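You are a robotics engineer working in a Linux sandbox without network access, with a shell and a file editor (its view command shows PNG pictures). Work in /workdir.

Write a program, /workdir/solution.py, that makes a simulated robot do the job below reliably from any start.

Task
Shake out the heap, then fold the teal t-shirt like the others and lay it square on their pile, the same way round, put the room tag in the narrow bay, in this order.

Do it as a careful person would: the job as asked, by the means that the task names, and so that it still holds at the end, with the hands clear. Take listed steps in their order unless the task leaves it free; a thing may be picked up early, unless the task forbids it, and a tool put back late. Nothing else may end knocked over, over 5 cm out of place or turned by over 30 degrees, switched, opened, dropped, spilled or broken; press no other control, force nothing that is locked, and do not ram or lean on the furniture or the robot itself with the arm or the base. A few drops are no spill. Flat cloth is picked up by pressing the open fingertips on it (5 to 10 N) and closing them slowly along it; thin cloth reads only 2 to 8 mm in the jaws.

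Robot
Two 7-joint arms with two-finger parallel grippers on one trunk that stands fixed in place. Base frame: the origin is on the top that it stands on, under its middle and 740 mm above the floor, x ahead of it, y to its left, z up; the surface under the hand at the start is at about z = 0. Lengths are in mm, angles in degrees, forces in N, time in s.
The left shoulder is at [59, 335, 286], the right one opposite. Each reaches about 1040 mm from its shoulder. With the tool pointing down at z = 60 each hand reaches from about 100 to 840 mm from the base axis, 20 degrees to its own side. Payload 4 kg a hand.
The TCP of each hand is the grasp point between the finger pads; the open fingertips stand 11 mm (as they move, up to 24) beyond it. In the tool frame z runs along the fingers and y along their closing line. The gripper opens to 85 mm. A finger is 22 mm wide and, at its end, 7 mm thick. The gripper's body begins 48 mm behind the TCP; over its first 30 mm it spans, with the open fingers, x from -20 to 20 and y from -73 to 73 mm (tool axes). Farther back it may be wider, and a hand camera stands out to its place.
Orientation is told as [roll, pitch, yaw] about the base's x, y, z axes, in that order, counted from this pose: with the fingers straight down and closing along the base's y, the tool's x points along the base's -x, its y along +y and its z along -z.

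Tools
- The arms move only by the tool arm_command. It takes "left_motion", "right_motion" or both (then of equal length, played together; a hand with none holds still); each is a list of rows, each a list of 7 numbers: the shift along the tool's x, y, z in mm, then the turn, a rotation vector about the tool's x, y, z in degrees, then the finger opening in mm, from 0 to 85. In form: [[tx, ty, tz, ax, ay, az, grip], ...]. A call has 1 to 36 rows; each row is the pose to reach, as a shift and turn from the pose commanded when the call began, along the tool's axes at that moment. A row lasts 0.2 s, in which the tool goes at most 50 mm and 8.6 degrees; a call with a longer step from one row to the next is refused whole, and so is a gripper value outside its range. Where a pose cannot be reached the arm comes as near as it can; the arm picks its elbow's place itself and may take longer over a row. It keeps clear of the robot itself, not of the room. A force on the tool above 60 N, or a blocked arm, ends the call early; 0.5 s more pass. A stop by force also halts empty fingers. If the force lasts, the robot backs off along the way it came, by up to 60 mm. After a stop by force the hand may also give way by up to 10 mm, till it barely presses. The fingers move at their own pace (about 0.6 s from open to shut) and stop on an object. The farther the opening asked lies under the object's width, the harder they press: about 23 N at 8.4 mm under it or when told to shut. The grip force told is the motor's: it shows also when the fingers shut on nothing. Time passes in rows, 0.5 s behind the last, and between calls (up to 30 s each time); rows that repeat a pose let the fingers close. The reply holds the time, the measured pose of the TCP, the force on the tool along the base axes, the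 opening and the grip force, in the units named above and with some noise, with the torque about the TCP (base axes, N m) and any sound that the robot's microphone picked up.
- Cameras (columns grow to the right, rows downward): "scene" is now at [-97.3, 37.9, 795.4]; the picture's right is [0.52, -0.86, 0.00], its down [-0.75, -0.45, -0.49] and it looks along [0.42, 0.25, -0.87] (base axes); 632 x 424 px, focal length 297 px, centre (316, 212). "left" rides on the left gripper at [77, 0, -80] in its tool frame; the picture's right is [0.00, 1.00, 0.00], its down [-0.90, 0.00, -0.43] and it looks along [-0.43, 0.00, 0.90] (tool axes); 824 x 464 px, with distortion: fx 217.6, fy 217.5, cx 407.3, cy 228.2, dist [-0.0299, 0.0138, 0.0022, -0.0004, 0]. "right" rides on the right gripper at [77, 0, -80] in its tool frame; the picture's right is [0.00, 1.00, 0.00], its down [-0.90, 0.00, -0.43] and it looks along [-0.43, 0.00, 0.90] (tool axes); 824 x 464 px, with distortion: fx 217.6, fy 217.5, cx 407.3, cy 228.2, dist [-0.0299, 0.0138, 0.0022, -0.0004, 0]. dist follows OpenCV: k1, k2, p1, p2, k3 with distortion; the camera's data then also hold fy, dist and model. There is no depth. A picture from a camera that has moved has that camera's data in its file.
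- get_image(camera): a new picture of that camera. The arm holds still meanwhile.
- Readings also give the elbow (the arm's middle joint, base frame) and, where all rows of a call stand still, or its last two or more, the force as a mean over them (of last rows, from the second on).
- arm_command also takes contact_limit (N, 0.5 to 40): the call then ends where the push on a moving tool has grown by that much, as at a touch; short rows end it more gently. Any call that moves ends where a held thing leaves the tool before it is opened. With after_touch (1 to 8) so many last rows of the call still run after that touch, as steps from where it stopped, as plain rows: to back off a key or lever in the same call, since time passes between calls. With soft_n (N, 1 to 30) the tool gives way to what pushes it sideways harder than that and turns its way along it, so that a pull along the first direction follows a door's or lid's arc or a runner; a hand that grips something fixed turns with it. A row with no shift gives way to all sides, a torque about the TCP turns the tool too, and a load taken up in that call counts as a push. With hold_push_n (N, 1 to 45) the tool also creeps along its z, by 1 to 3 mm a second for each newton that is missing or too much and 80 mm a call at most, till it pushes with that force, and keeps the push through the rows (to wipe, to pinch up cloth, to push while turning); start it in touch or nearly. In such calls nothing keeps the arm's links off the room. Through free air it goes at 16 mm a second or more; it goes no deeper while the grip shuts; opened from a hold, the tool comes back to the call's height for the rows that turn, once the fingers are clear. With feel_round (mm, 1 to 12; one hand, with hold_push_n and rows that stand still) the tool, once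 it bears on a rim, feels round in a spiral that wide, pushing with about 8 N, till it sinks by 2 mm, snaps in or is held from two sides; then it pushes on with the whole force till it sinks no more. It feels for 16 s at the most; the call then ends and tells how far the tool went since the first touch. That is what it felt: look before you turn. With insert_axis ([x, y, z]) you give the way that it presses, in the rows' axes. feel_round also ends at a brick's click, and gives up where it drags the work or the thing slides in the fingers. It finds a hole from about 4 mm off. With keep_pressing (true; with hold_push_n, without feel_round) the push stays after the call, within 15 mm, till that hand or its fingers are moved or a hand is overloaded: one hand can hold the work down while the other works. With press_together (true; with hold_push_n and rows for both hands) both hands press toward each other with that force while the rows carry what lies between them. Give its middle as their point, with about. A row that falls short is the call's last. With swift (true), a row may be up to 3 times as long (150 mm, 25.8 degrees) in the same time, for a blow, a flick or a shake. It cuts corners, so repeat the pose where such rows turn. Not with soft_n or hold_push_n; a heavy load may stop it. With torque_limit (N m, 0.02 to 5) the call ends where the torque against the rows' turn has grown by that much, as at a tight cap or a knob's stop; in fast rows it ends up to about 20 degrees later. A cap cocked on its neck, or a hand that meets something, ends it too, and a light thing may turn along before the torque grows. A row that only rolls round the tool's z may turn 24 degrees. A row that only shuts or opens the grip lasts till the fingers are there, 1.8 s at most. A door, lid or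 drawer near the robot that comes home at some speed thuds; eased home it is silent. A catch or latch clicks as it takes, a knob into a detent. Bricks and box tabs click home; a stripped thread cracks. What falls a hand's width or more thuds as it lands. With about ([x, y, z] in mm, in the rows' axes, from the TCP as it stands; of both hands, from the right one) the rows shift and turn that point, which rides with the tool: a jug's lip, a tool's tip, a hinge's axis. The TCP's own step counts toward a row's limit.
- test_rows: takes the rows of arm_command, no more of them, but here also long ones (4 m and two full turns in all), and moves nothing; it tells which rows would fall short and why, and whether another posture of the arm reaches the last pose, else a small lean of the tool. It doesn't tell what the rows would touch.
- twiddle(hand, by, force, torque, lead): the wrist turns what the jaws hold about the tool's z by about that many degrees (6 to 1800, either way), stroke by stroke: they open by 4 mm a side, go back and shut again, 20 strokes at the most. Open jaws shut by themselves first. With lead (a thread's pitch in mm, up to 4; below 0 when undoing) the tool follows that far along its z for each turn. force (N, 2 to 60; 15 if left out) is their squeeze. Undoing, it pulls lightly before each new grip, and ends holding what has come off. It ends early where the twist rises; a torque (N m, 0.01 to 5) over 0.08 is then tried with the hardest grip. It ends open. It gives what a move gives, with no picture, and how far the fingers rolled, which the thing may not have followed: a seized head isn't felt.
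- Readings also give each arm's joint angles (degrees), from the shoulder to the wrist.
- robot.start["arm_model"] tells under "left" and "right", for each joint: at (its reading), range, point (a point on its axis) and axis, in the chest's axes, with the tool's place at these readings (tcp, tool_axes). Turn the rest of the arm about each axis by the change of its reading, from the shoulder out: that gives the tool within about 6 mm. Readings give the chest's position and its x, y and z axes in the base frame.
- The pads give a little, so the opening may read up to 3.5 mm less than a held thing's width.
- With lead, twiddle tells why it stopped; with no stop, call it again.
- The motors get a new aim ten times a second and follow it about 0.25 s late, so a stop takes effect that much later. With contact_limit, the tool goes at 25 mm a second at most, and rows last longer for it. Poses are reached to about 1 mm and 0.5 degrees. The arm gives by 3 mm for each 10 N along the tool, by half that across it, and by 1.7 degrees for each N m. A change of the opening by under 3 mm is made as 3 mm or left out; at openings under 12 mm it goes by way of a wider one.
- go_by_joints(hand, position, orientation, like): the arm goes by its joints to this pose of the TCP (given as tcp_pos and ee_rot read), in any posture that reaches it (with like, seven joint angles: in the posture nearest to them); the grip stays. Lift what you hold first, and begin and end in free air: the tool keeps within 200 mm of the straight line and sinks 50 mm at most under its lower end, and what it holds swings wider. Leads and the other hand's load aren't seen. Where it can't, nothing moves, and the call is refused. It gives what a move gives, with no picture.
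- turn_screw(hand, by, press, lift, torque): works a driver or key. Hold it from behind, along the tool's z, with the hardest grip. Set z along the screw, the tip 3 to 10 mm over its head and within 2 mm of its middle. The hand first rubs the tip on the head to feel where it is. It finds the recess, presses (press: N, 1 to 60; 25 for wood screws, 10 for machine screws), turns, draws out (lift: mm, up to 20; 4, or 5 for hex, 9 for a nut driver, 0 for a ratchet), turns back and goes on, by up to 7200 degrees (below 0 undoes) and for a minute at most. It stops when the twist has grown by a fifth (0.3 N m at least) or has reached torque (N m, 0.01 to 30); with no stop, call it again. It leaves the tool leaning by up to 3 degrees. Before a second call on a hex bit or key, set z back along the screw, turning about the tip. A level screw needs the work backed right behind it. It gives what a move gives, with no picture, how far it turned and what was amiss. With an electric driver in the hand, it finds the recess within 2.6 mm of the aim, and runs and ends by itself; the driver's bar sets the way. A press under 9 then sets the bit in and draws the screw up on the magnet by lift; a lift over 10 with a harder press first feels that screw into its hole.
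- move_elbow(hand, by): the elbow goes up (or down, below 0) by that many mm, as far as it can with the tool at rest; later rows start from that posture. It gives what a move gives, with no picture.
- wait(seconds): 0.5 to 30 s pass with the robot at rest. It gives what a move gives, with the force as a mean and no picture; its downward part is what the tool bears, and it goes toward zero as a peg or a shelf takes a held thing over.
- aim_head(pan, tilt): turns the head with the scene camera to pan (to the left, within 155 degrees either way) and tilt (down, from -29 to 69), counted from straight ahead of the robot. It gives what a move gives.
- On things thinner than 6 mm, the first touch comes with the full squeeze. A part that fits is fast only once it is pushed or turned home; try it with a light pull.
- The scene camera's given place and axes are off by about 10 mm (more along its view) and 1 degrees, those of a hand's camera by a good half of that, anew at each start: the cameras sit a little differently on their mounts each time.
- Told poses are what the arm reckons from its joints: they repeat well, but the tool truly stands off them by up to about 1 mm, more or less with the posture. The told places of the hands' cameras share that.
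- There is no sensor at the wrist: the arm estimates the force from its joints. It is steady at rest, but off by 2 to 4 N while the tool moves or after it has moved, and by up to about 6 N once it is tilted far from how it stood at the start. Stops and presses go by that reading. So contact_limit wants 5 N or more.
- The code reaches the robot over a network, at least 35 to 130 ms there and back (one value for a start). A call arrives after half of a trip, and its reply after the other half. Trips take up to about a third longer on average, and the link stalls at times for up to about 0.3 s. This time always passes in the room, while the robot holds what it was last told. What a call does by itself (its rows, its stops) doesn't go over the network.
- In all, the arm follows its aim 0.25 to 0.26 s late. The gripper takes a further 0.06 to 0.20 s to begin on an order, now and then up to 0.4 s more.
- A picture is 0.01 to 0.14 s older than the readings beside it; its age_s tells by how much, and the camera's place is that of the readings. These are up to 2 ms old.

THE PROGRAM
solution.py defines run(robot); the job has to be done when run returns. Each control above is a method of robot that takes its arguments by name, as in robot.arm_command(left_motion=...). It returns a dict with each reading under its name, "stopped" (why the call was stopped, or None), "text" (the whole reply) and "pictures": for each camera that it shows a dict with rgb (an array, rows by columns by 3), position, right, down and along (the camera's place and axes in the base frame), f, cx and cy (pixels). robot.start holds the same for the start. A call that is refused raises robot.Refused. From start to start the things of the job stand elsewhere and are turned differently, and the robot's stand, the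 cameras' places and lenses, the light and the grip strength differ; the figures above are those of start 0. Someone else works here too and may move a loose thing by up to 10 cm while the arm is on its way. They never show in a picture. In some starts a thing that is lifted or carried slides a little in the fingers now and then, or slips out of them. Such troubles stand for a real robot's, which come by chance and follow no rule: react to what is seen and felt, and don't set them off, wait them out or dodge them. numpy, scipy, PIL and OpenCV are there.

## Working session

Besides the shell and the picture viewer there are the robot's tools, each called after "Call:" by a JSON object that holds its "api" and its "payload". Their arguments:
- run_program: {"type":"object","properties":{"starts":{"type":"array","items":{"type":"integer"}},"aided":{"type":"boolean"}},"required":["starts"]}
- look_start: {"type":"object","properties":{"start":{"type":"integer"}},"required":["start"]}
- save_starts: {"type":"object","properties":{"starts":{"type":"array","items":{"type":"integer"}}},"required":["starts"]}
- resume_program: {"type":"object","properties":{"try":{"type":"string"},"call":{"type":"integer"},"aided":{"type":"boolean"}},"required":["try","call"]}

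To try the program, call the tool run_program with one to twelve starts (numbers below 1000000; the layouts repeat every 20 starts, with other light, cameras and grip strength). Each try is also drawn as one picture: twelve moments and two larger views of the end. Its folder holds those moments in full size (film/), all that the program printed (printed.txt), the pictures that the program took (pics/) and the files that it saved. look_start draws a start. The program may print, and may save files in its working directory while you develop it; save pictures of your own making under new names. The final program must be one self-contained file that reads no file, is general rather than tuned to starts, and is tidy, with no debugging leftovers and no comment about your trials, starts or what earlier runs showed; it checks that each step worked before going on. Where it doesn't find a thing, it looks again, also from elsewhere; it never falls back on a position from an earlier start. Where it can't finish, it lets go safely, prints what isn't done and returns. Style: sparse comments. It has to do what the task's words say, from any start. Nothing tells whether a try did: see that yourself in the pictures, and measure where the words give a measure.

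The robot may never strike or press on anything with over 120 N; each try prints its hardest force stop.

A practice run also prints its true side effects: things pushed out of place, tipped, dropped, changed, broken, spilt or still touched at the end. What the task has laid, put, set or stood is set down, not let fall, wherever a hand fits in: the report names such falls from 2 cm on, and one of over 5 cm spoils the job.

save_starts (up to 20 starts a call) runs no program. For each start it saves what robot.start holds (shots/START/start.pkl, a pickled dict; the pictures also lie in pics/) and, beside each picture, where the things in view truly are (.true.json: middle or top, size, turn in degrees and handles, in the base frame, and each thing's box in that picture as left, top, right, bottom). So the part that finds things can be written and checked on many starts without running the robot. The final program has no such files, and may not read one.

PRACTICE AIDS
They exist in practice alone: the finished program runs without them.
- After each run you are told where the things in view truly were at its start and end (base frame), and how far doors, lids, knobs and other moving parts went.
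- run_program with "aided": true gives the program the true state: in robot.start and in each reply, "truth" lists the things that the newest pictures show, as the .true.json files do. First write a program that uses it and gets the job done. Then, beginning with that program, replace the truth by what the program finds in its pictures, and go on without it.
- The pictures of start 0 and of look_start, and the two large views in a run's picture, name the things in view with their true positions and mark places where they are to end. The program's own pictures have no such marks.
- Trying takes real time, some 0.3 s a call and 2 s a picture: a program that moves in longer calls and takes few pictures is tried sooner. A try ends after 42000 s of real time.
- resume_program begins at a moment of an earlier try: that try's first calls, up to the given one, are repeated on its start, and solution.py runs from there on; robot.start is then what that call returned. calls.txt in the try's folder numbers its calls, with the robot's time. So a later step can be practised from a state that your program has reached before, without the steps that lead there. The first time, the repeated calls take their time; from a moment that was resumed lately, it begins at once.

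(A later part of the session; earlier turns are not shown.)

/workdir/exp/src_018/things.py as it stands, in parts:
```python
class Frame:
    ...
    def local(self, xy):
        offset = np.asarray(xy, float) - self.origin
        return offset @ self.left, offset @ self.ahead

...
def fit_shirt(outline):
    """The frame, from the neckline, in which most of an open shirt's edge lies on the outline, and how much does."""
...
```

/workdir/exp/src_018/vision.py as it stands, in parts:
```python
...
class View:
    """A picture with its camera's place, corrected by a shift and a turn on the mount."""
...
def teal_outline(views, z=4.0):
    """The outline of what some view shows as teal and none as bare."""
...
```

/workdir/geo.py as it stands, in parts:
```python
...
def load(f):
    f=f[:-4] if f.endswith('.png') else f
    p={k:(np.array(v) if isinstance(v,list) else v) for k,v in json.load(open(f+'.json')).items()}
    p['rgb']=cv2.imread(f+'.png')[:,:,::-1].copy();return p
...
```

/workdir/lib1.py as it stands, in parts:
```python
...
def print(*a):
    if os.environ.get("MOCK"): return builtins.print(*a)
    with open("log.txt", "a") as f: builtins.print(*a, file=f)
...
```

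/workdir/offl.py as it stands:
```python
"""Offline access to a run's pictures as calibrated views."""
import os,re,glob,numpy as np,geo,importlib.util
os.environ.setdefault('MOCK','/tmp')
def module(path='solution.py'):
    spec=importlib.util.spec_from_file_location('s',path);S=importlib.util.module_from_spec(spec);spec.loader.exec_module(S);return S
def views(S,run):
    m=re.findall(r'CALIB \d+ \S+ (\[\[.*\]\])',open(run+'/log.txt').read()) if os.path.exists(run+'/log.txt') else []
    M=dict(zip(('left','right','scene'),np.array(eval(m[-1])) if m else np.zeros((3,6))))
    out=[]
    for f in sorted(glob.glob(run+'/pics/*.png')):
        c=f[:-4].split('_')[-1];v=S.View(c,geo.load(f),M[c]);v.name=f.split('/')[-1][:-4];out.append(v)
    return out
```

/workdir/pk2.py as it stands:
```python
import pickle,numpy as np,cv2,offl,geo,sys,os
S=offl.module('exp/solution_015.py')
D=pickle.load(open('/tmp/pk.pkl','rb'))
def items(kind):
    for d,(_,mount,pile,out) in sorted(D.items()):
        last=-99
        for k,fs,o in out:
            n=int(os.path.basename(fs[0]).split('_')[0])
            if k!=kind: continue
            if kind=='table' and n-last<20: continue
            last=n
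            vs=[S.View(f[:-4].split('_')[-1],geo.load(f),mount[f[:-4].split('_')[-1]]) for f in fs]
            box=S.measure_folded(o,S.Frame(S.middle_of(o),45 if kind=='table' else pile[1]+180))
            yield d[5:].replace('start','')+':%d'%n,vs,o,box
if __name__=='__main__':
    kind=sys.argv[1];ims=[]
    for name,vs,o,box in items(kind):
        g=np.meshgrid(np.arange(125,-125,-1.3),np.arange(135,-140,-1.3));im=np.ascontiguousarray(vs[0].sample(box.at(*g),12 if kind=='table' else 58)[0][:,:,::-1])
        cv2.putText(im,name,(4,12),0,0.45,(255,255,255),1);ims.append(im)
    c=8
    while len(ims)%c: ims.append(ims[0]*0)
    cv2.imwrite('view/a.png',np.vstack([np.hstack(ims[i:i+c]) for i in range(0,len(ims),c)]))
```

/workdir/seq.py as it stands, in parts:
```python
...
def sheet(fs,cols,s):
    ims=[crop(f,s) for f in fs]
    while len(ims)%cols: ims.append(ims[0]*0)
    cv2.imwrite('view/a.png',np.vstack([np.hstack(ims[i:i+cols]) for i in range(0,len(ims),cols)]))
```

View /workdir/view/b.png

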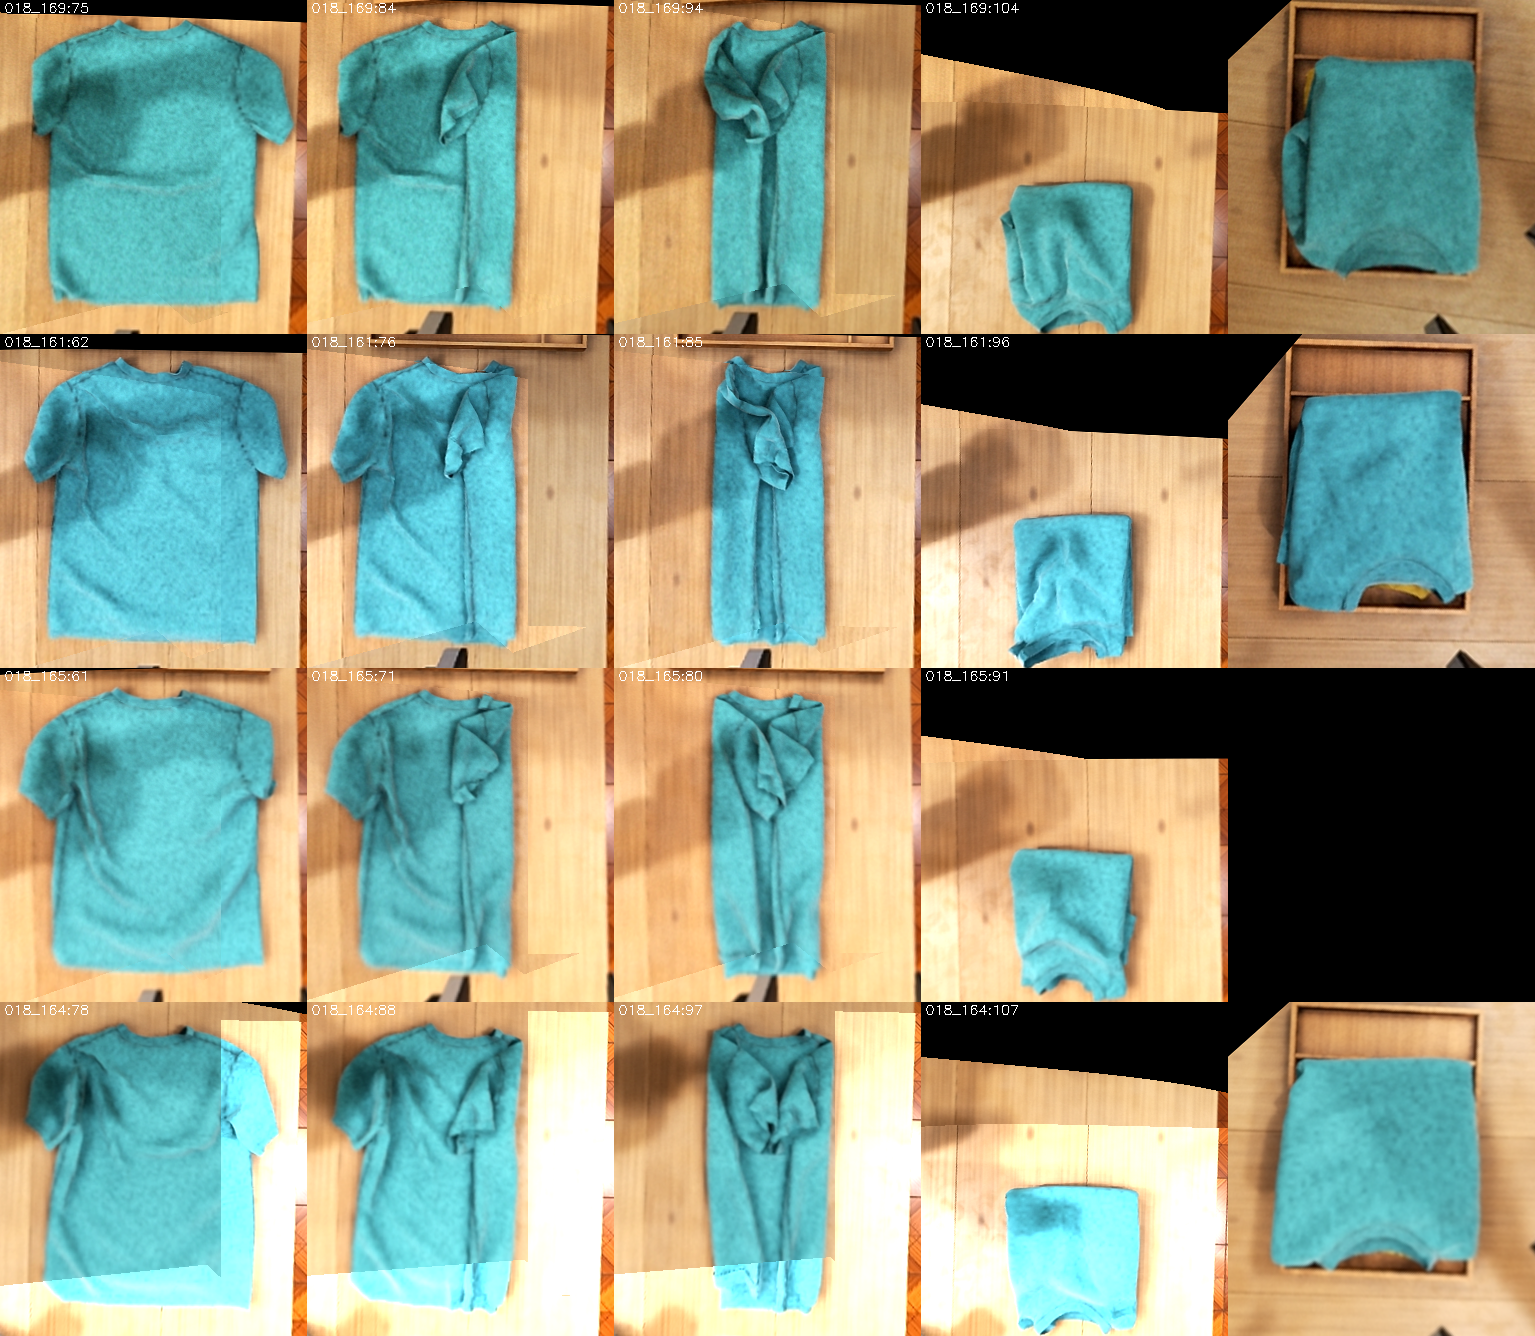

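View /workdir/view/a.png

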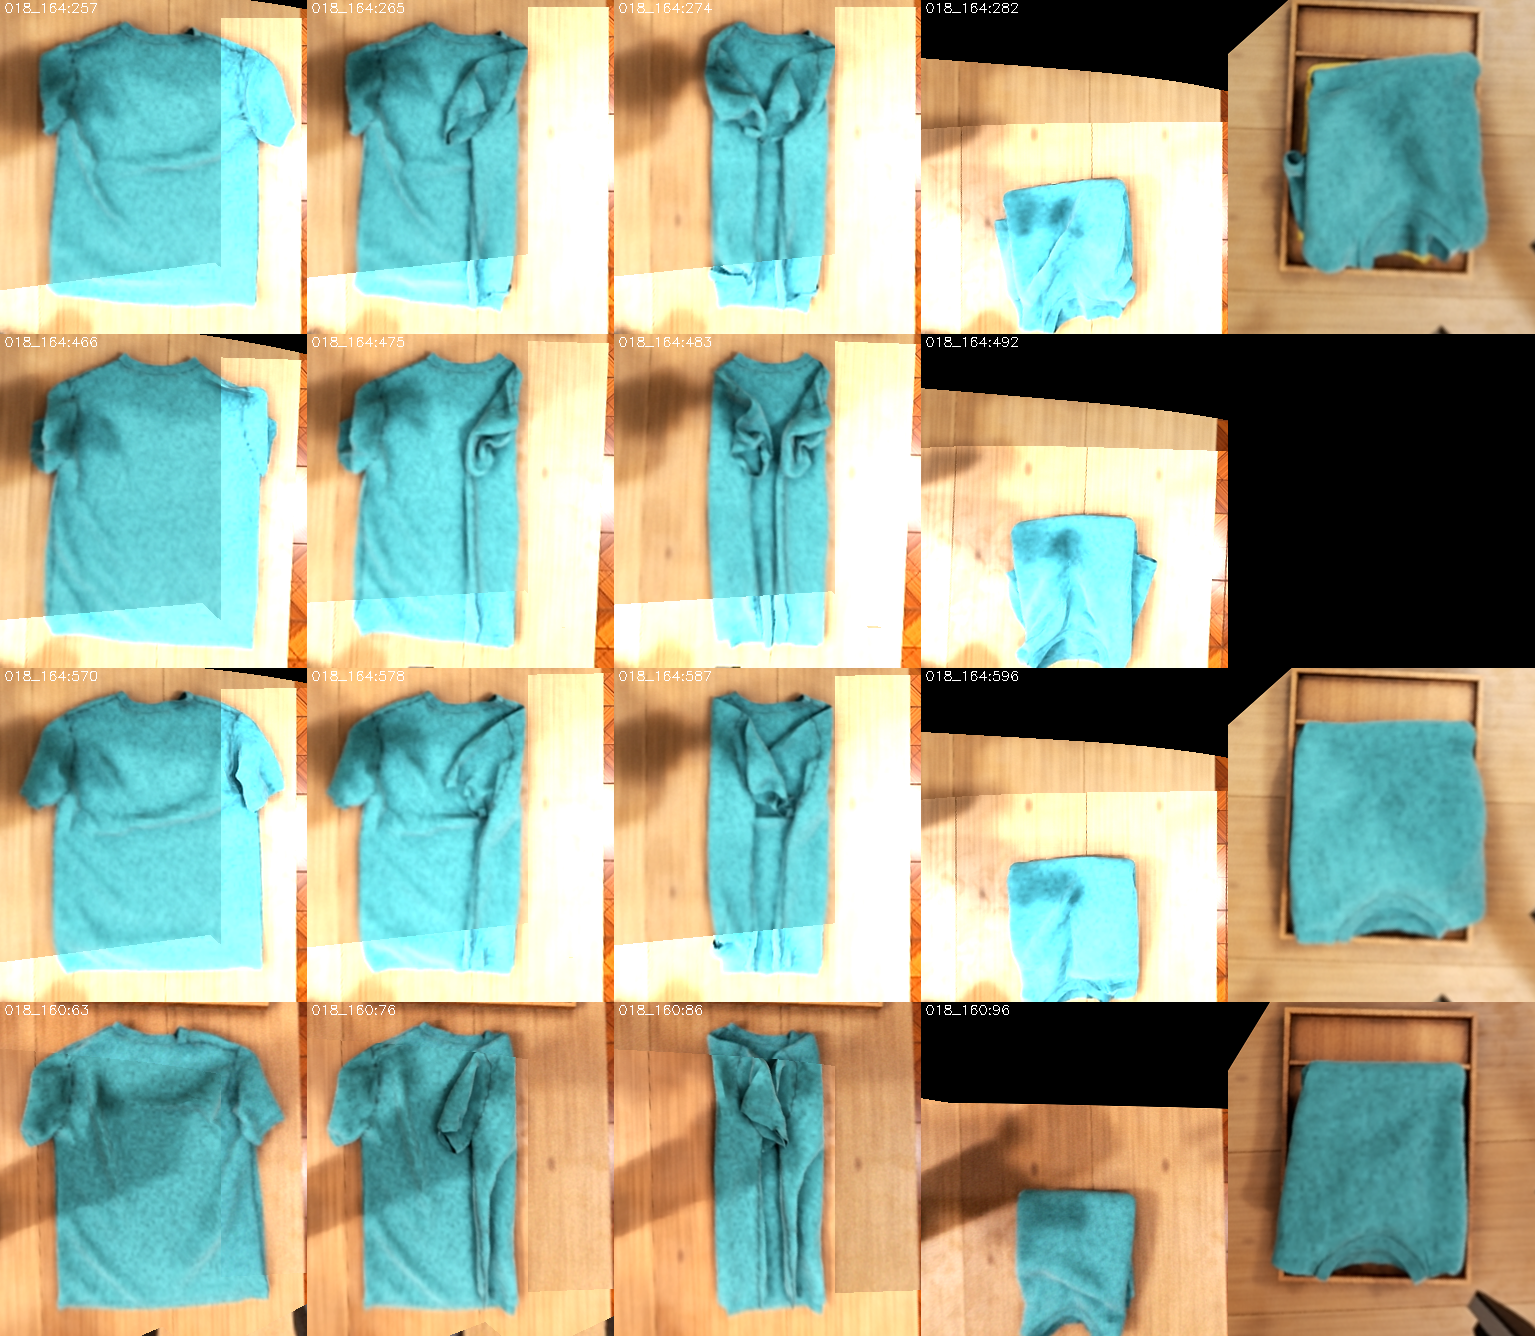

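```bash
cd /workdir && cat > pk11.py <<'E'
import sys,glob,os,re,numpy as np,cv2,pickle
import offl,geo,pk2
from multiprocessing import Pool
S=pk2.S
num=lambda f:int(os.path.basename(f).split('_')[0]);cam=lambda f:f[:-4].split('_')[-1]
def step(o,box):
    x,y=box.local(o);ys=box.length/2-np.arange(22,135,4);r=[]
    for s in(1,-1):
        e=np.array([(s*x)[abs(y-k)<4].max(initial=0) for k in ys])
        r.append(max((e[i:i+9].max()-e[i]) for i in range(len(e)-1)))
    return r
def one(a):
    d,n=a;_,mount,pile,out=pk2.D[d]
    fs=sorted(glob.glob(d+'/pics/*.png'),key=lambda f:(num(f),f))
    pairs=[(fs[i-1],f) for i,f in enumerate(fs) if cam(f)=='right' and cam(fs[i-1])=='left' and num(fs[i-1])==num(f)-1 and 9<num(f)<n][::-1]
    for p in pairs:
        o=S.teal_outline([S.View(cam(f),geo.load(f),mount[cam(f)]) for f in p],4)
        if cv2.contourArea(o.astype(np.float32))>120000: break
    sh,m=S.fit_shirt(o);x,y=sh.local(o)
    c=np.mean([np.median(x[(y<-215)&(y>-320)&(s*x>0)]) for s in(1,-1)]);x=x-c
    area=[np.clip([(s*x)[abs(y-k)<3].max(initial=0)-155 for k in range(-200,-20,3)],0,None).sum()*3 for s in(1,-1)]
    return p,o,[(s*x)[y>-200].max() for s in(1,-1)],area
if __name__=='__main__':
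    T=list(pk2.items('table'));P=list(pk2.items('pile'))
    res=Pool(4).map(one,[('runs/'+n.split(':')[0].replace('_','_start'),int(n.split(':')[1])) for n,*_ in T])
    pickle.dump([(t[0],r) for t,r in zip(T,res)],open('/tmp/open.pkl','wb'))
    for (name,vs,o,box),(p,_,ext,area) in zip(T,res):
        r,n=name.split(':');f=[q for q in P if q[0].split(':')[0]==r and 0<int(q[0].split(':')[1])-int(n)<40]
        print('%-12s'%name,'reach %3.0f %3.0f'%tuple(ext),'area %5.0f %5.0f'%tuple(area),'step table %2.0f %2.0f'%tuple(step(o,box)),'pile %2.0f %2.0f'%tuple(step(*f[0][2:])) if f else '')
E
timeout 570 python pk11.py
```

```text
012_14:92    reach 187 196 area  2546  3996 step table 17  4 pile  6  3
012_18:92    reach 206 197 area  4654  3677 step table  1  2 pile  5  4
012_4:91     reach 202 189 area  5415  2812 step table  1  0 pile  4  3
012_4:258    reach 229 194 area  6173  4392 step table  0  1 pile  3  5
012_5:92     reach 217 244 area  4952  8345 step table  4  0 pile  5  4
012_6:92     reach 205 199 area  5193  3964 step table  0  2 pile  7 10
012_7:94     reach 202 167 area  4888   585 step table  1  0 pile  7  4
012_8:110    reach 201 198 area  4569  3813 step table  3  2 pile  4  7
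012_9:118    reach 185 195 area  2959  4507 step table  2  0 pile  3  2
013_0:92     reach 221 206 area  6536  4967 step table  0  2 pile  7  4
013_10:122   reach 190 201 area  3851  2880 step table  1  0 pile  5  5
013_11:95    reach 211 231 area  4248  6330 step table  1  1 pile  5  2
013_13:95    reach 201 194 area  5084  4031 step table  1  0 pile  4  3
013_15:94    reach 183 206 area  2938  5676 step table  9  1 pile  6  2
013_16:106   reach 208 199 area  5063  3643 step table  3  2 pile  7  4
013_7:148    reach 207 188 area  5035  3584 step table  0  2 pile  3  4
014_21:96    reach 210 191 area  5152  3617 step table  3  2 pile  7  5
014_22:112   reach 192 194 area  3530  4684 step table  2  0 pile  4  2
014_23:94    reach 190 232 area  3478  7971 step table  0  1 pile  4  5
014_24:92    reach 194 197 area  4167  3689 step table  1  1 pile  7  5
014_25:94    reach 196 202 area  4895  5180 step table 20  0 pile 14  5
014_26:92    reach 178 192 area  2454  4462 step table  3  3 pile  7  3
014_27:123   reach 190 199 area  3205  4656 step table  4  0 pile  6  5
014_28:92    reach 188 203 area  3442  5433 step table  1  1 pile  3  4
014_37:109   reach 186 218 area  3305  7049 step table  2  0 pile  6  3
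015_140:108  reach 201 205 area  4248  4725 step table  0  0 pile  3  2
015_142:104  reach 200 195 area  5152  3610 step table  0  2 pile  8  4
015_143:129  reach 206 192 area  5742  4153 step table  0  3 pile  5  3
015_144:108  reach 194 238 area  3395  7647 step table  1  1 pile  5  6
015_145:96   reach 193 197 area  3389  4262 step table  1  2 pile  4  4
015_146:136  reach 202 194 area  4435  4307 step table  3  5 pile  3  1
015_147:96   reach 186 194 area  2889  4056 step table  6  1 pile  3  6
015_148:867  reach 185 188 area  3330  3688 step table  1  0 pile  4  3
015_149:109  reach 192 208 area  2629  5985 step table  1  2 pile  4  2
017_150:129  reach 187 216 area  3369  6329 step table  5  2 pile  8  9
017_151:95   reach 195 208 area  4393  5635 step table  0  1 pile  3  6
017_152:146  reach 177 233 area  1789  7740 step table 10  1 pile  7  1
017_153:93   reach 206 198 area  4753  4411 step table  1  1 pile  3  1
017_154:109  reach 242 229 area  8805  6681 step table  1  0 pile  3  3
017_155:94   reach 203 223 area  4614  5172 step table  3  2 pile  5  5
017_156:94   reach 199 164 area  3301   510 step table  1  0 pile  7  3
017_157:210  reach 176 192 area  2467  4522 step table  2  1 pile  6  4
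017_158:115  reach 202 220 area  3522  5310 step table  1  5 pile  3  3
017_159:195  reach 198 213 area  4030  5790 step table  1  0 pile  4  2
018_160:96   reach 202 192 area  4701  2508 step table  1  4 pile  9  4
018_161:96   reach 199 198 area  4462  4251 step table  2  1 pile 12  4
018_162:94   reach 212 212 area  5716  4820 step table  0  0 pile  5  5
018_163:104  reach 203 192 area  4992  3644 step table  1  1 pile  3  3
018_164:107  reach 197 185 area  4412  2143 step table  3  2 pile  8  4
018_164:282  reach 180 207 area  2781  5315 step table 29  3 pile 25  6
018_164:492  reach 193 175 area  3812  1518 step table 15 28 
018_164:596  reach 207 191 area  4847  2438 step table  1  2 pile  4  8
018_165:91   reach 200 186 area  4146  3574 step table  4  7 
018_165:232  reach 211 174 area  5684  1684 step table  1  6 pile  8  6
018_166:93   reach 209 239 area  3861  7682 step table  5  1 pile  6  5
018_167:109  reach 207 200 area  5661  4609 step table  1  1 pile 12  4
018_168:103  reach 197 217 area  4427  6160 step table  3  0 pile  4  4
018_169:104  reach 180 215 area  2770  6724 step table 21  1 pile 23  5
018_4:252    reach 196 225 area  3713  6624 step table  2  0 pile  3  3
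018_4:419    reach 197 189 area  2834  4391 step table  2  0 pile  3  3
018_6:201    reach 207 195 area  6235  4411 step table 11  1 pile  5  4
```

```bash
cd /workdir && for n in 4 164 165; do echo "== $n"; grep -E "FIT|LAID|SETBACK|COLLAR|SEAM|OPEN|STRIP" runs/018_start$n/log.txt | sed -E 's/^\[[0-9]+\] //; s/FIT \[[^]]*\] /F /; s/COLLAR/C/; s/OPEN sides.*x /OPEN x /; s/area.*//; s/back up//' | cut -c1-60 | tr '\n' ';' | sed 's/;F /\nF /g'; echo; done; ls runs/018_start4/*.jpg | wc -l; cat seq.py | head -30
```

```text
== 4
F 190 750;C 1.18 -1 gap 2 hem 197 shoulder 32 35;SEAM [1.08 1.22] True None;LAID shoulders  True
F 42 1386;C 1.28 -1 gap 5 hem 7 shoulder 8 9;SEAM [0.38 0.52] True True;OPEN x -241.0 195.0 ;LAID hem  False
F 226 1080;C 1.83 -1 gap 6 hem 5 shoulder 29 37;SEAM [1.69 1.62] True False;LAID shoulders  True
F 52 708;LAID hem  False
F 236 768;C 3.74 5 gap 36 hem 47 shoulder 19 30;LAID shoulders  True
F 48 624;LAID hem  False
F 226 690;C 2.84 -1 gap 23 hem 3 shoulder 12 36
F 264 942;C 0.89 1 gap 4 hem 195 shoulder 4 4;SEAM [1.76 1.77] True None;LAID shoulders  True
F 44 1296;C 1.17 0 gap 5 hem 5 shoulder 10 6;SEAM [0.7  0.59] True True;OPEN x -207.0 193.0 ;LAID hem  False
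F 226 966;C 2.01 -1 gap 4 hem 6 shoulder 10 13;SEAM [1.49 1.56] True False;LAID shoulders  True
F 48 708;C 3.73 -1 gap 55 hem 8 shoulder 41 27;LAID hem  False
F 222 1038;C 2.14 6 gap 13 hem 4 shoulder 24 5;SEAM [1.59 1.58] True False;LAID shoulders  True
F 46 780;LAID hem  False
F 224 1020;C 2.22 -3 gap 15 hem 11 shoulder 13 6;SEAM [1.62 1.74] True False;LAID shoulders  True
F 46 1110;C 1.19 -3 gap 13 hem 7 shoulder 17 2;SEAM [0.28 0.32] True True;OPEN x -222.0 198.0 ;STRIP [396.  35.] 44.9 431 175;SETBACK the shirt does not lie square on the pile
F 224 402
F 12 336
F 166 462
F 186 864;C 0.87 1 gap 2 hem 203 shoulder 7 3;SEAM [1.65 1.58] True None;LAID shoulders  True
F 42 1002;C 2.08 -4 gap 9 hem 22 shoulder 16 6;SEAM [0.39 0.41] True True;OPEN x -211.0 226.0 ;LAID hem  False
F 224 1266;C 1.35 0 gap 8 hem 15 shoulder 8 11;SEAM [1.66 1.8 ] True False;LAID shoulders  True
F 48 882;C 1.97 -6 gap 19 hem 18 shoulder 18 3;SEAM [0.14 0.25] True True;OPEN x -186.0 202.0 ;STRIP [406.  32.] 45.4 430 179;
== 164
F 188 822;C 1.88 -4 gap 6 hem 188 shoulder 30 36;SEAM [1.41 1.54] True None;LAID shoulders  True
F 38 1056;C 1.29 -2 gap 9 hem 4 shoulder 17 7;SEAM [0.43 0.41] True True;OPEN x -207.0 195.0 ;LAID hem  False
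F 228 1242;C 1.14 0 gap 3 hem 4 shoulder 9 8;SEAM [1.63 2.06] True False;LAID shoulders  True
F 44 942;C 2.5 0 gap 13 hem 6 shoulder 13 1;SEAM [0.18 0.22] True True;OPEN x -190.0 192.0 ;STRIP [395.  30.] 46.7 434 180;SETBACK the folded shirt is not square
F 232 330
F 70 414
F 178 660;C 0.76 0 gap 4 hem 220 shoulder 4 8;SEAM [0.9  0.93] True None;LAID shoulders  True
F 48 744;C 3.61 0 gap 26 hem 22 shoulder 22 5;LAID hem  False
F 222 726;C 3.42 9 gap 34 hem 6 shoulder 27 18;LAID shoulders  True
F 44 870;C 5.42 9 gap 69 hem 8 shoulder 58 29;LAID hem  False
F 228 804;C 2.45 -2 gap 11 hem 18 shoulder 9 4;SEAM [1.79 1.69] True False;LAID shoulders  True
F 44 1062;C 1.62 -4 gap 18 hem 8 shoulder 22 4;SEAM [0.35 0.47] True True;OPEN x -208.0 179.0 ;STRIP [391.  38.] 45.1 436 170;SETBACK the folded shirt is not square
F 70 444
F 358 426
F 178 456
F 186 522
F 180 738;C 1.29 -5 gap 8 hem 198 shoulder 8 4;SEAM [0.36 0.48] True None;LAID shoulders  False
F 48 978;C 6.31 7 gap 18 hem 10 shoulder 17 5;SEAM [1.11 1.07] False False;LAID side  False
F 142 852;LAID hem  False
F 226 1194;C 0.76 -1 gap 3 hem 5 shoulder 10 7;SEAM [1.49 0.79] True False;LAID shoulders  True
F 44 774;C 1.17 -1 gap 10 hem 38 shoulder 13 8;SEAM [0.3  0.38] True True;OPEN x -158.0 181.0 ;LAID shoulders  True
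F 44 1194;C 0.76 0 gap 5 hem 3 shoulder 7 8;SEAM [0.54 0.6 ] True True;OPEN x -182.0 188.0 ;STRIP [402.  33.] 47.7 443 175;SETBACK the folded shirt is not square
F 226 306
F 136 504
F 180 678;C 1.05 -1 gap 2 hem 207 shoulder 3 5;SEAM [0.93 1.08] True None;LAID shoulders  True
F 48 870;C 1.51 -2 gap 13 hem 17 shoulder 11 4;SEAM [0.49 0.4 ] True True;OPEN x -202.0 211.0 ;LAID hem  False
F 224 954;C 1.85 -1 gap 17 hem 5 shoulder 11 9;SEAM [1.64 1.52] True False;LAID shoulders  True
F 44 1062;C 2.93 1 gap 19 hem 8 shoulder 13 8;SEAM [0.25 0.22] True True;OPEN x -195.0 203.0 ;STRIP [401.  36.] 45.0 427 176;
== 165
F 44 870;LAID hem  None
F 224 1512;C 1.06 -1 gap 5 hem 7 shoulder 7 5;SEAM [1.62 1.78] True None;LAID shoulders  True
F 46 1044;C 1.99 -4 gap 14 hem 10 shoulder 20 3;SEAM [0.15 0.3 ] True True;OPEN x -184.0 202.0 ;STRIP [354. 133.] 44.0 431 166;SETBACK the folded shirt is not square
F 130 396
F 202 432
F 258 576;C 2.07 5 gap 14 hem 225 shoulder 30 42;SEAM [0.42 0.46] True None;LAID shoulders  False
F 56 762;LAID hem  True
F 220 1122;C 3.23 2 gap 6 hem 13 shoulder 5 9;SEAM [0.43 0.35] False True;LAID side  True
F 306 792;LAID hem  False
F 224 1380;C 0.99 1 gap 9 hem 6 shoulder 9 3;SEAM [1.6  1.64] True False;LAID shoulders  True
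F 50 1182;C 1.34 -1 gap 9 hem 8 shoulder 10 6;SEAM [0.29] True True;OPEN x -179.0 207.0 ;STRIP [370. 129.] 48.3 430 165;
43
import sys,glob,cv2,numpy as np,os,msheet,re
def crop(f,s):
    o=msheet.rot(cv2.imread(f),0,620,-540,80,s)[:int(620/s),:int(620/s)].copy();cv2.putText(o,f.split('/')[-2][9:]+' '+os.path.basename(f)[:-4],(4,14),0,0.45,(255,255,255),1);return o
def sheet(fs,cols,s):
    ims=[crop(f,s) for f in fs]
    while len(ims)%cols: ims.append(ims[0]*0)
    cv2.imwrite('view/a.png',np.vstack([np.hstack(ims[i:i+cols]) for i in range(0,len(ims),cols)]))
```

```bash
cd /workdir && python - <<'E'
import seq,glob
fs=sorted(glob.glob('runs/018_start4/s*_open.jpg'))[:15]+sorted(glob.glob('runs/018_start164/s*_open.jpg'))[6:12]
seq.sheet(fs,7,2.8)
E
grep -E "PLACE" runs/018_start4/log.txt; awk '/LAID hem/{c++} c==1' runs/018_start4/log.txt | cut -c1-230 | head -16
```

```text
[37] PLACE trunk 475 tray 578 top 500.0
[2242] LAID hem back up False
[2251] MOVE 6 {'swift': True} t=108.0 miss 1 l [336, 132, 346, -135, -9, 7] w 84.8 F [0.7, -0.8, -0.3] q[88,26,83,83,-21,103,-51] r [459, -56, 345, -135, 0, 0] w 50.4 F [-1.1, -1.4, -0.4] q[61,28,48,66,-20,94,27] 
[2258] ELBOW left 36 110.6 [87.1, 25.8, 81.3, 83.2, -20.1, 102.7, -52.2]
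[2262] FIT [ 257. -130.] 226 1080
[2262] COLLAR 1.83 -1 gap 6 hem 5 shoulder 29 37
[2262] SEAM [1.69 1.62] True False
[2268] MOVE 5 {'swift': True} t=112.9 miss 2 l [178, -9, 89, -217, 0, 0] w 35.6 F [0.2, 0.2, -0.1] q[106,30,49,120,-32,45,0] r [380, -161, 89, -217, 0, 0] w 36.0 F [-0.1, -0.8, 0.2] q[71,35,62,120,-41,50,-22] 
[2272] ELBOW left 22 114.6 [87.9, 24.4, 23.1, 119.2, -15.0, 39.3, -18.3]
[2276] ELBOW right 42 116.6 [48.2, 25.0, 27.0, 119.3, -17.7, 39.3, -46.5]
[2304] MOVE 3  t=118.5 miss 1 l [178, -10, 4, -217, 0, 0] w 35.6 F [0.3, -1.0, 0.8] q[81,36,15,123,-22,24,-11] r [379, -160, 5, -217, 0, 0] w 36.0 F [1.8, -0.5, 1.6] q[41,36,18,123,-26,24,-39] 
[2384] MOVE 8 {'hold_push_n': 7} t=121.2 miss 3 l [191, 2, 2, -216, 0, 0] w 2.4 F [-1.6, -2.3, 8.1] q[79,35,14,125,-22,22,-10] r [390, -145, 4, -217, 0, 0] w 3.2 F [-5.4, -2.2, 8.8] q[42,37,19,120,-26,26,-40] 
[2568] MOVE 19 {'swift': True} t=127.2 miss 4 l [126, -58, 383, -225, -1, 4] w 2.4 F [0.2, 0.1, 0.3] q[92,14,17,72,-4,98,-32] r [302, -235, 383, -225, -20, -4] w 2.8 F [-1.1, 1.2, 0.6] q[46,9,34,83,-5,110,-57] 
[2709] MOVE 16  t=131.0 miss 2 l [427, 239, 6, -225, 0, 0] w 2.4 F [-1.2, -1.2, 1.8] q[25,36,15,120,-21,26,51] r [601, 64, 7, -225, 0, 0] w 3.2 F [-3.1, -2.0, 5.7] q[45,66,25,48,-24,70,-70] 
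[2762] MOVE 5  t=133.3 miss 5 l [439, 252, 68, -225, 0, 0] w 36.4 F [0.4, -0.8, -0.5] q[27,29,21,116,-16,37,50] r [612, 74, 65, -225, 0, 0] w 36.4 F [0.3, -1.3, 0.4] q[44,65,26,39,-23,79,-72] 
[2762] LAID shoulders back up True
[2771] MOVE 6 {'swift': True} t=136.6 miss 1 l [336, 131, 345, -135, -10, 7] w 85.2 F [0.6, -0.4, 0.5] q[88,34,95,83,-27,108,-42] r [460, -56, 345, -135, 0, 0] w 50.4 F [-0.9, -0.3, -0.6] q[9,30,-47,64,22,94,-6] 
```

View /workdir/view/a.png

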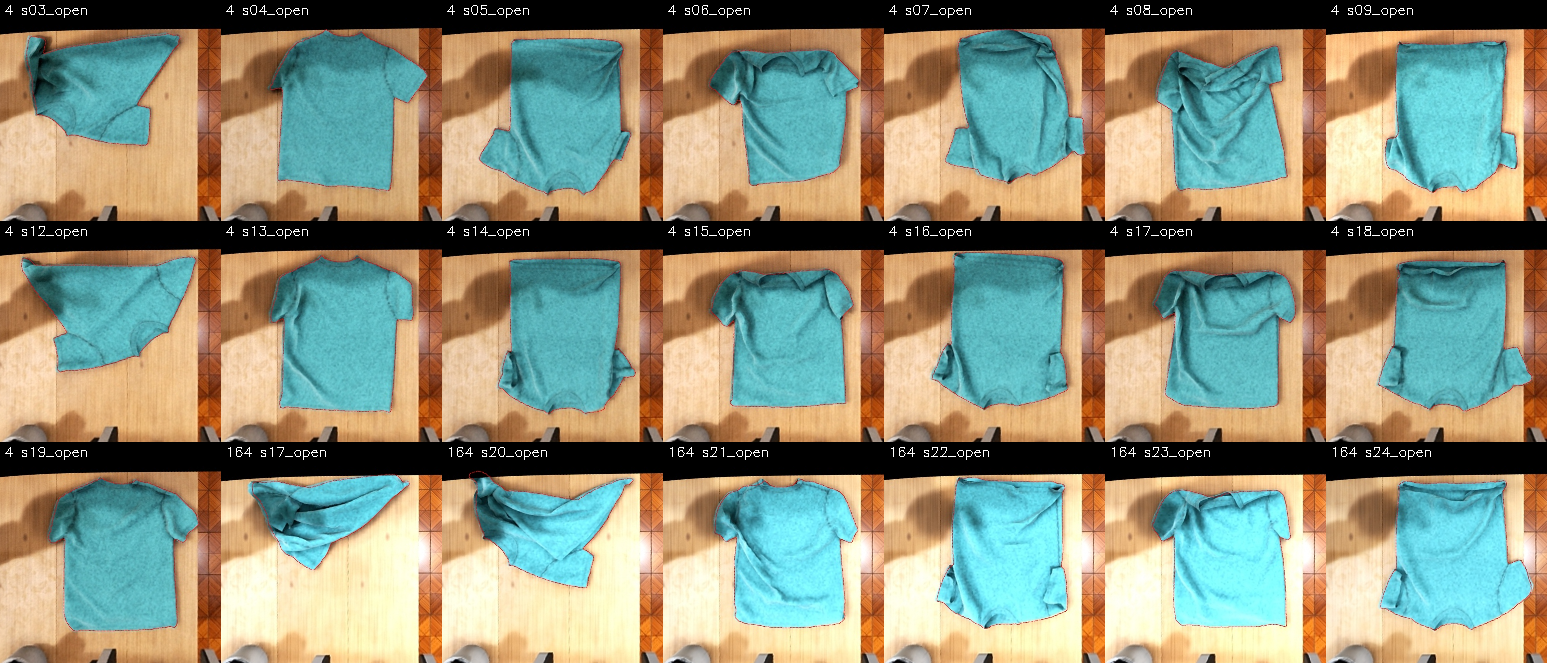

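```bash
cd /workdir && timeout 500 python pk10.py 018_; python pk7.py | grep 018_ | cut -c1-200; grep -h -B12 -A3 "came down" runs/018_start160/log.txt | cut -c1-200 | tail -14
```

```text
018_start160  164 159 156 162 160 157 156 157 | 197 196 188 184 173 200
018_start161  152 158 160 165 168 168 171 172 | 193 197 188 186 175 205
018_start162  166 173 176 181 183 179 177 169 | 203 200 198 194 188 204
018_start163  162 162 165 171 173 173 174 167 | 181 189 186 181 177 190
018_start164  183 186 181 183 182 177 171 163 | 215 213 209 200 189 217
018_start165  162 165 167 169 168 164 156 152 | 195 193 188 183 171 196
018_start166  160 164 163 164 165 161 161 158 | 202 196 188 182 174 203
018_start167  163 157 161 163 164 165 167 167 | 193 192 188 186 180 194
018_start168  163 163 166 168 170 173 177 176 | 195 193 188 180 173 196
018_start169  175 182 169 164 166 167 164 161 | 197 207 206 189 171 209
018_start4    164 169 172 177 179 178 175 171 | 205 199 194 188 185 206
018_start6    173 164 165 170 173 175 176 175 | 183 184 182 178 171 185
018 [166 167 167 170 171 170 169 166 197 197 192 186 177 200] [8 9 7 7 7 7 7 7 9 7 8 6 6 8]
018_160:96  w 4.0 4.0 -> 4.0 4.0 pinch y -37 -46 lean [0 0] [-3  8] [-13  -2] [-7  9] | slant   1.5 fold y -33 sh L-R   -5 past hand  44  46 box -1.6
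018_161:96  w 5.6 3.8 -> 5.2 3.5 pinch y -69 -43 lean [ 2 -1] [-2  6] [ 1 -1] [-2  5] | slant  -2.7 fold y -24 sh L-R  -14 past hand  68  24 box -0.9
018_162:94  w 4.4 4.4 -> 4.4 4.0 pinch y -38 -39 lean [ 3 -3] [-3  4] [-17  -9] [-9  7] | slant  -0.3 fold y -24 sh L-R   -7 past hand  38  28 box -0.9
018_163:104 w 4.1 4.8 -> 3.6 4.8 pinch y -41 -37 lean [ 4 -3] [-3  4] [ 4 -3] [-3  3] | slant   1.4 fold y -32 sh L-R   -2 past hand  44  30 box -1.8
018_164:107 w 4.4 4.4 -> 4.0 4.4 pinch y -35 -44 lean [ 2 -2] [-4  4] [ 2 -2] [-4  4] | slant  -0.2 fold y -26 sh L-R   -2 past hand  32  31 box -0.7
018_164:282 w 4.4 4.4 -> 4.0 4.4 pinch y -35 -44 lean [ 2 -2] [-4  4] [ 2 -2] [-4  4] | slant  -3.3 fold y -19 sh L-R  -20 past hand  30  11 box 0.0
018_164:492 w 4.4 4.4 -> 4.0 4.4 pinch y -35 -44 lean [ 2 -2] [-4  4] [ 2 -2] [-4  4] | slant  -4.4 fold y -15 sh L-R    2 past hand  36  39 box -0.8
018_164:596 w 4.4 4.4 -> 4.0 4.4 pinch y -35 -44 lean [ 2 -2] [-4  4] [ 2 -2] [-4  4] | slant  -1.0 fold y -26 sh L-R  -17 past hand  50  35 box 1.5
018_165:91  w 4.0 3.6 -> 3.6 3.6 pinch y -34 -44 lean [ 3 -3] [-2  4] [-3 -5] [-3  5] | slant   3.3 fold y -24 sh L-R   11 past hand  21  35 box 6.7
018_165:232 w 4.0 3.6 -> 3.6 3.6 pinch y -34 -44 lean [ 3 -3] [-2  4] [-3 -5] [-3  5] | slant -36.5 fold y -10 sh L-R    1 past hand   4   8 box 2.5
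018_166:93  w 3.9 3.9 -> 3.6 3.9 pinch y -40 -44 lean [ 3 -2] [-3  4] [ 3 -2] [-4  4] | slant   0.7 fold y -23 sh L-R   -1 past hand  34  30 box -0.9
018_167:109 w 4.0 4.0 -> 3.6 4.0 pinch y -41 -45 lean [ 3 -2] [-4  4] [ 2 -2] [-3  4] | slant  -2.7 fold y -25 sh L-R  -11 past hand  45  32 box 1.4
018_168:103 w 5.0 5.9 -> 4.3 5.0 pinch y -56 -50 lean [ 1 -6] [-5  1] [ 0 -6] [-5  1] | slant  -0.3 fold y -25 sh L-R    4 past hand  53  44 box 1.2
018_169:104 w 3.6 3.2 -> 3.2 2.9 pinch y -43 -34 lean [ 3 -3] [-1  7] [ 3 -3] [-1  6] | slant  -3.1 fold y -26 sh L-R    5 past hand  38  31 box 0.2
018_4:252   w 4.4 4.0 -> 4.0 4.0 pinch y -36 -37 lean [ 4 -3] [-3  4] [ 3 -3] [-3  3] | slant   0.5 fold y -27 sh L-R   -0 past hand  42  36 box -1.0
018_4:419   w 4.4 4.0 -> 4.0 4.0 pinch y -36 -37 lean [ 4 -3] [-3  4] [ 3 -3] [-3  3] | slant  -3.3 fold y -24 sh L-R  -17 past hand  44  21 box 0.6
018_6:201   w 4.4 2.8 -> 4.0 2.4 pinch y -35 -39 lean [ 3 -2] [-3  4] [ 3 -2] [-4  4] | slant  -3.3 fold y -23 sh L-R  -11 past hand  38  26 box 2.0
[4055] MOVE 3 {'swift': True} t=192.2 miss 2 l [637, 340, 271, -179, 0, 0] w 39.6 F [-0.2, -0.4, 2.0] q[0,39,3,53,-2,88,1] 
[4057] BAY [673. 320.] 131.2 0.118
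[4068] MOVE 9 {'swift': True} t=195.2 miss 4 l [124, -157, 170, -199, 0, 0] w 39.6 F [1.5, 1.7, 2.3] q[72,32,-16,86,9,63,-72] 
[4074] MOVE 1 {'swift': True} t=197.2 miss 4 l [132, -157, 115, -198, 0, 0] w 85.0 F [0.7, 1.6, 1.4] q[72,36,-15,91,10,54,-72] 
[4076] TAG (array([ 127.9, -156.3]), 73, 72, 31)
[4081] MOVE 2  t=198.5 miss 1 l [127, -156, 23, -197, 0, 0] w 85.0 F [1.1, 0.5, 2.4] q[75,44,-12,96,12,41,-76] 
[4089] MOVE 1 {'contact_limit': 7} t=200.4 miss 10 l [128, -157, 4, -197, 0, 0] w 85.3 F [0.0, 1.5, 4.2] q[75,46,-11,97,12,38,-76] 
TEXT stopped in row 1 (left hand): the force on the tool changed by as much as was asked; the commanded pose now lies on the row's line, as far along as the tool got | t: 200.4 | left joints allow a t
[4095] MOVE 1 {'contact_limit': 10} t=201.7 miss 9 l [127, -161, 3, -197, 0, -1] w 85.7 F [1.5, 1.2, 4.7] q[75,46,-11,97,12,37,-76] 
TEXT stopped in row 1 (left hand): the force on the tool changed by as much as was asked; the commanded pose now lies on the row's line, as far along as the tool got | t: 201.7 | left joints allow a t
[4095] SETBACK a finger came down on something
[4101] MOVE 3  t=203.1 miss 0 l [127, -161, 3, -197, 0, -1] w 85.7 F [1.2, 1.3, 4.7] q[75,46,-11,97,12,37,-76] r [329, -560, 290, -90, -6, 5] w 50.4 F [-1.0, -1.1, 0.1] q[-46,13,-7,91,1,84,129] 
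[4106] MOVE 4  t=204.4 miss 1 l [126, -162, 179, -197, 0, -1] w 85.0 F [0.4, 0.0, 0.3] q[73,30,-14,86,8,63,-72] r [329, -560, 290, -90, -6, 5] w 50.4 F [-1.0, -1.1, 0.1] q[-46,13,-7,91,1,84,129] 
[4109] MOVE 2 {'swift': True} t=205.4 miss 0 r [330, -560, 290, -90, -6, 5] w 50.4 F [-1.3, -1.4, -0.2] q[-46,14,-7,90,1,84,129] 
```

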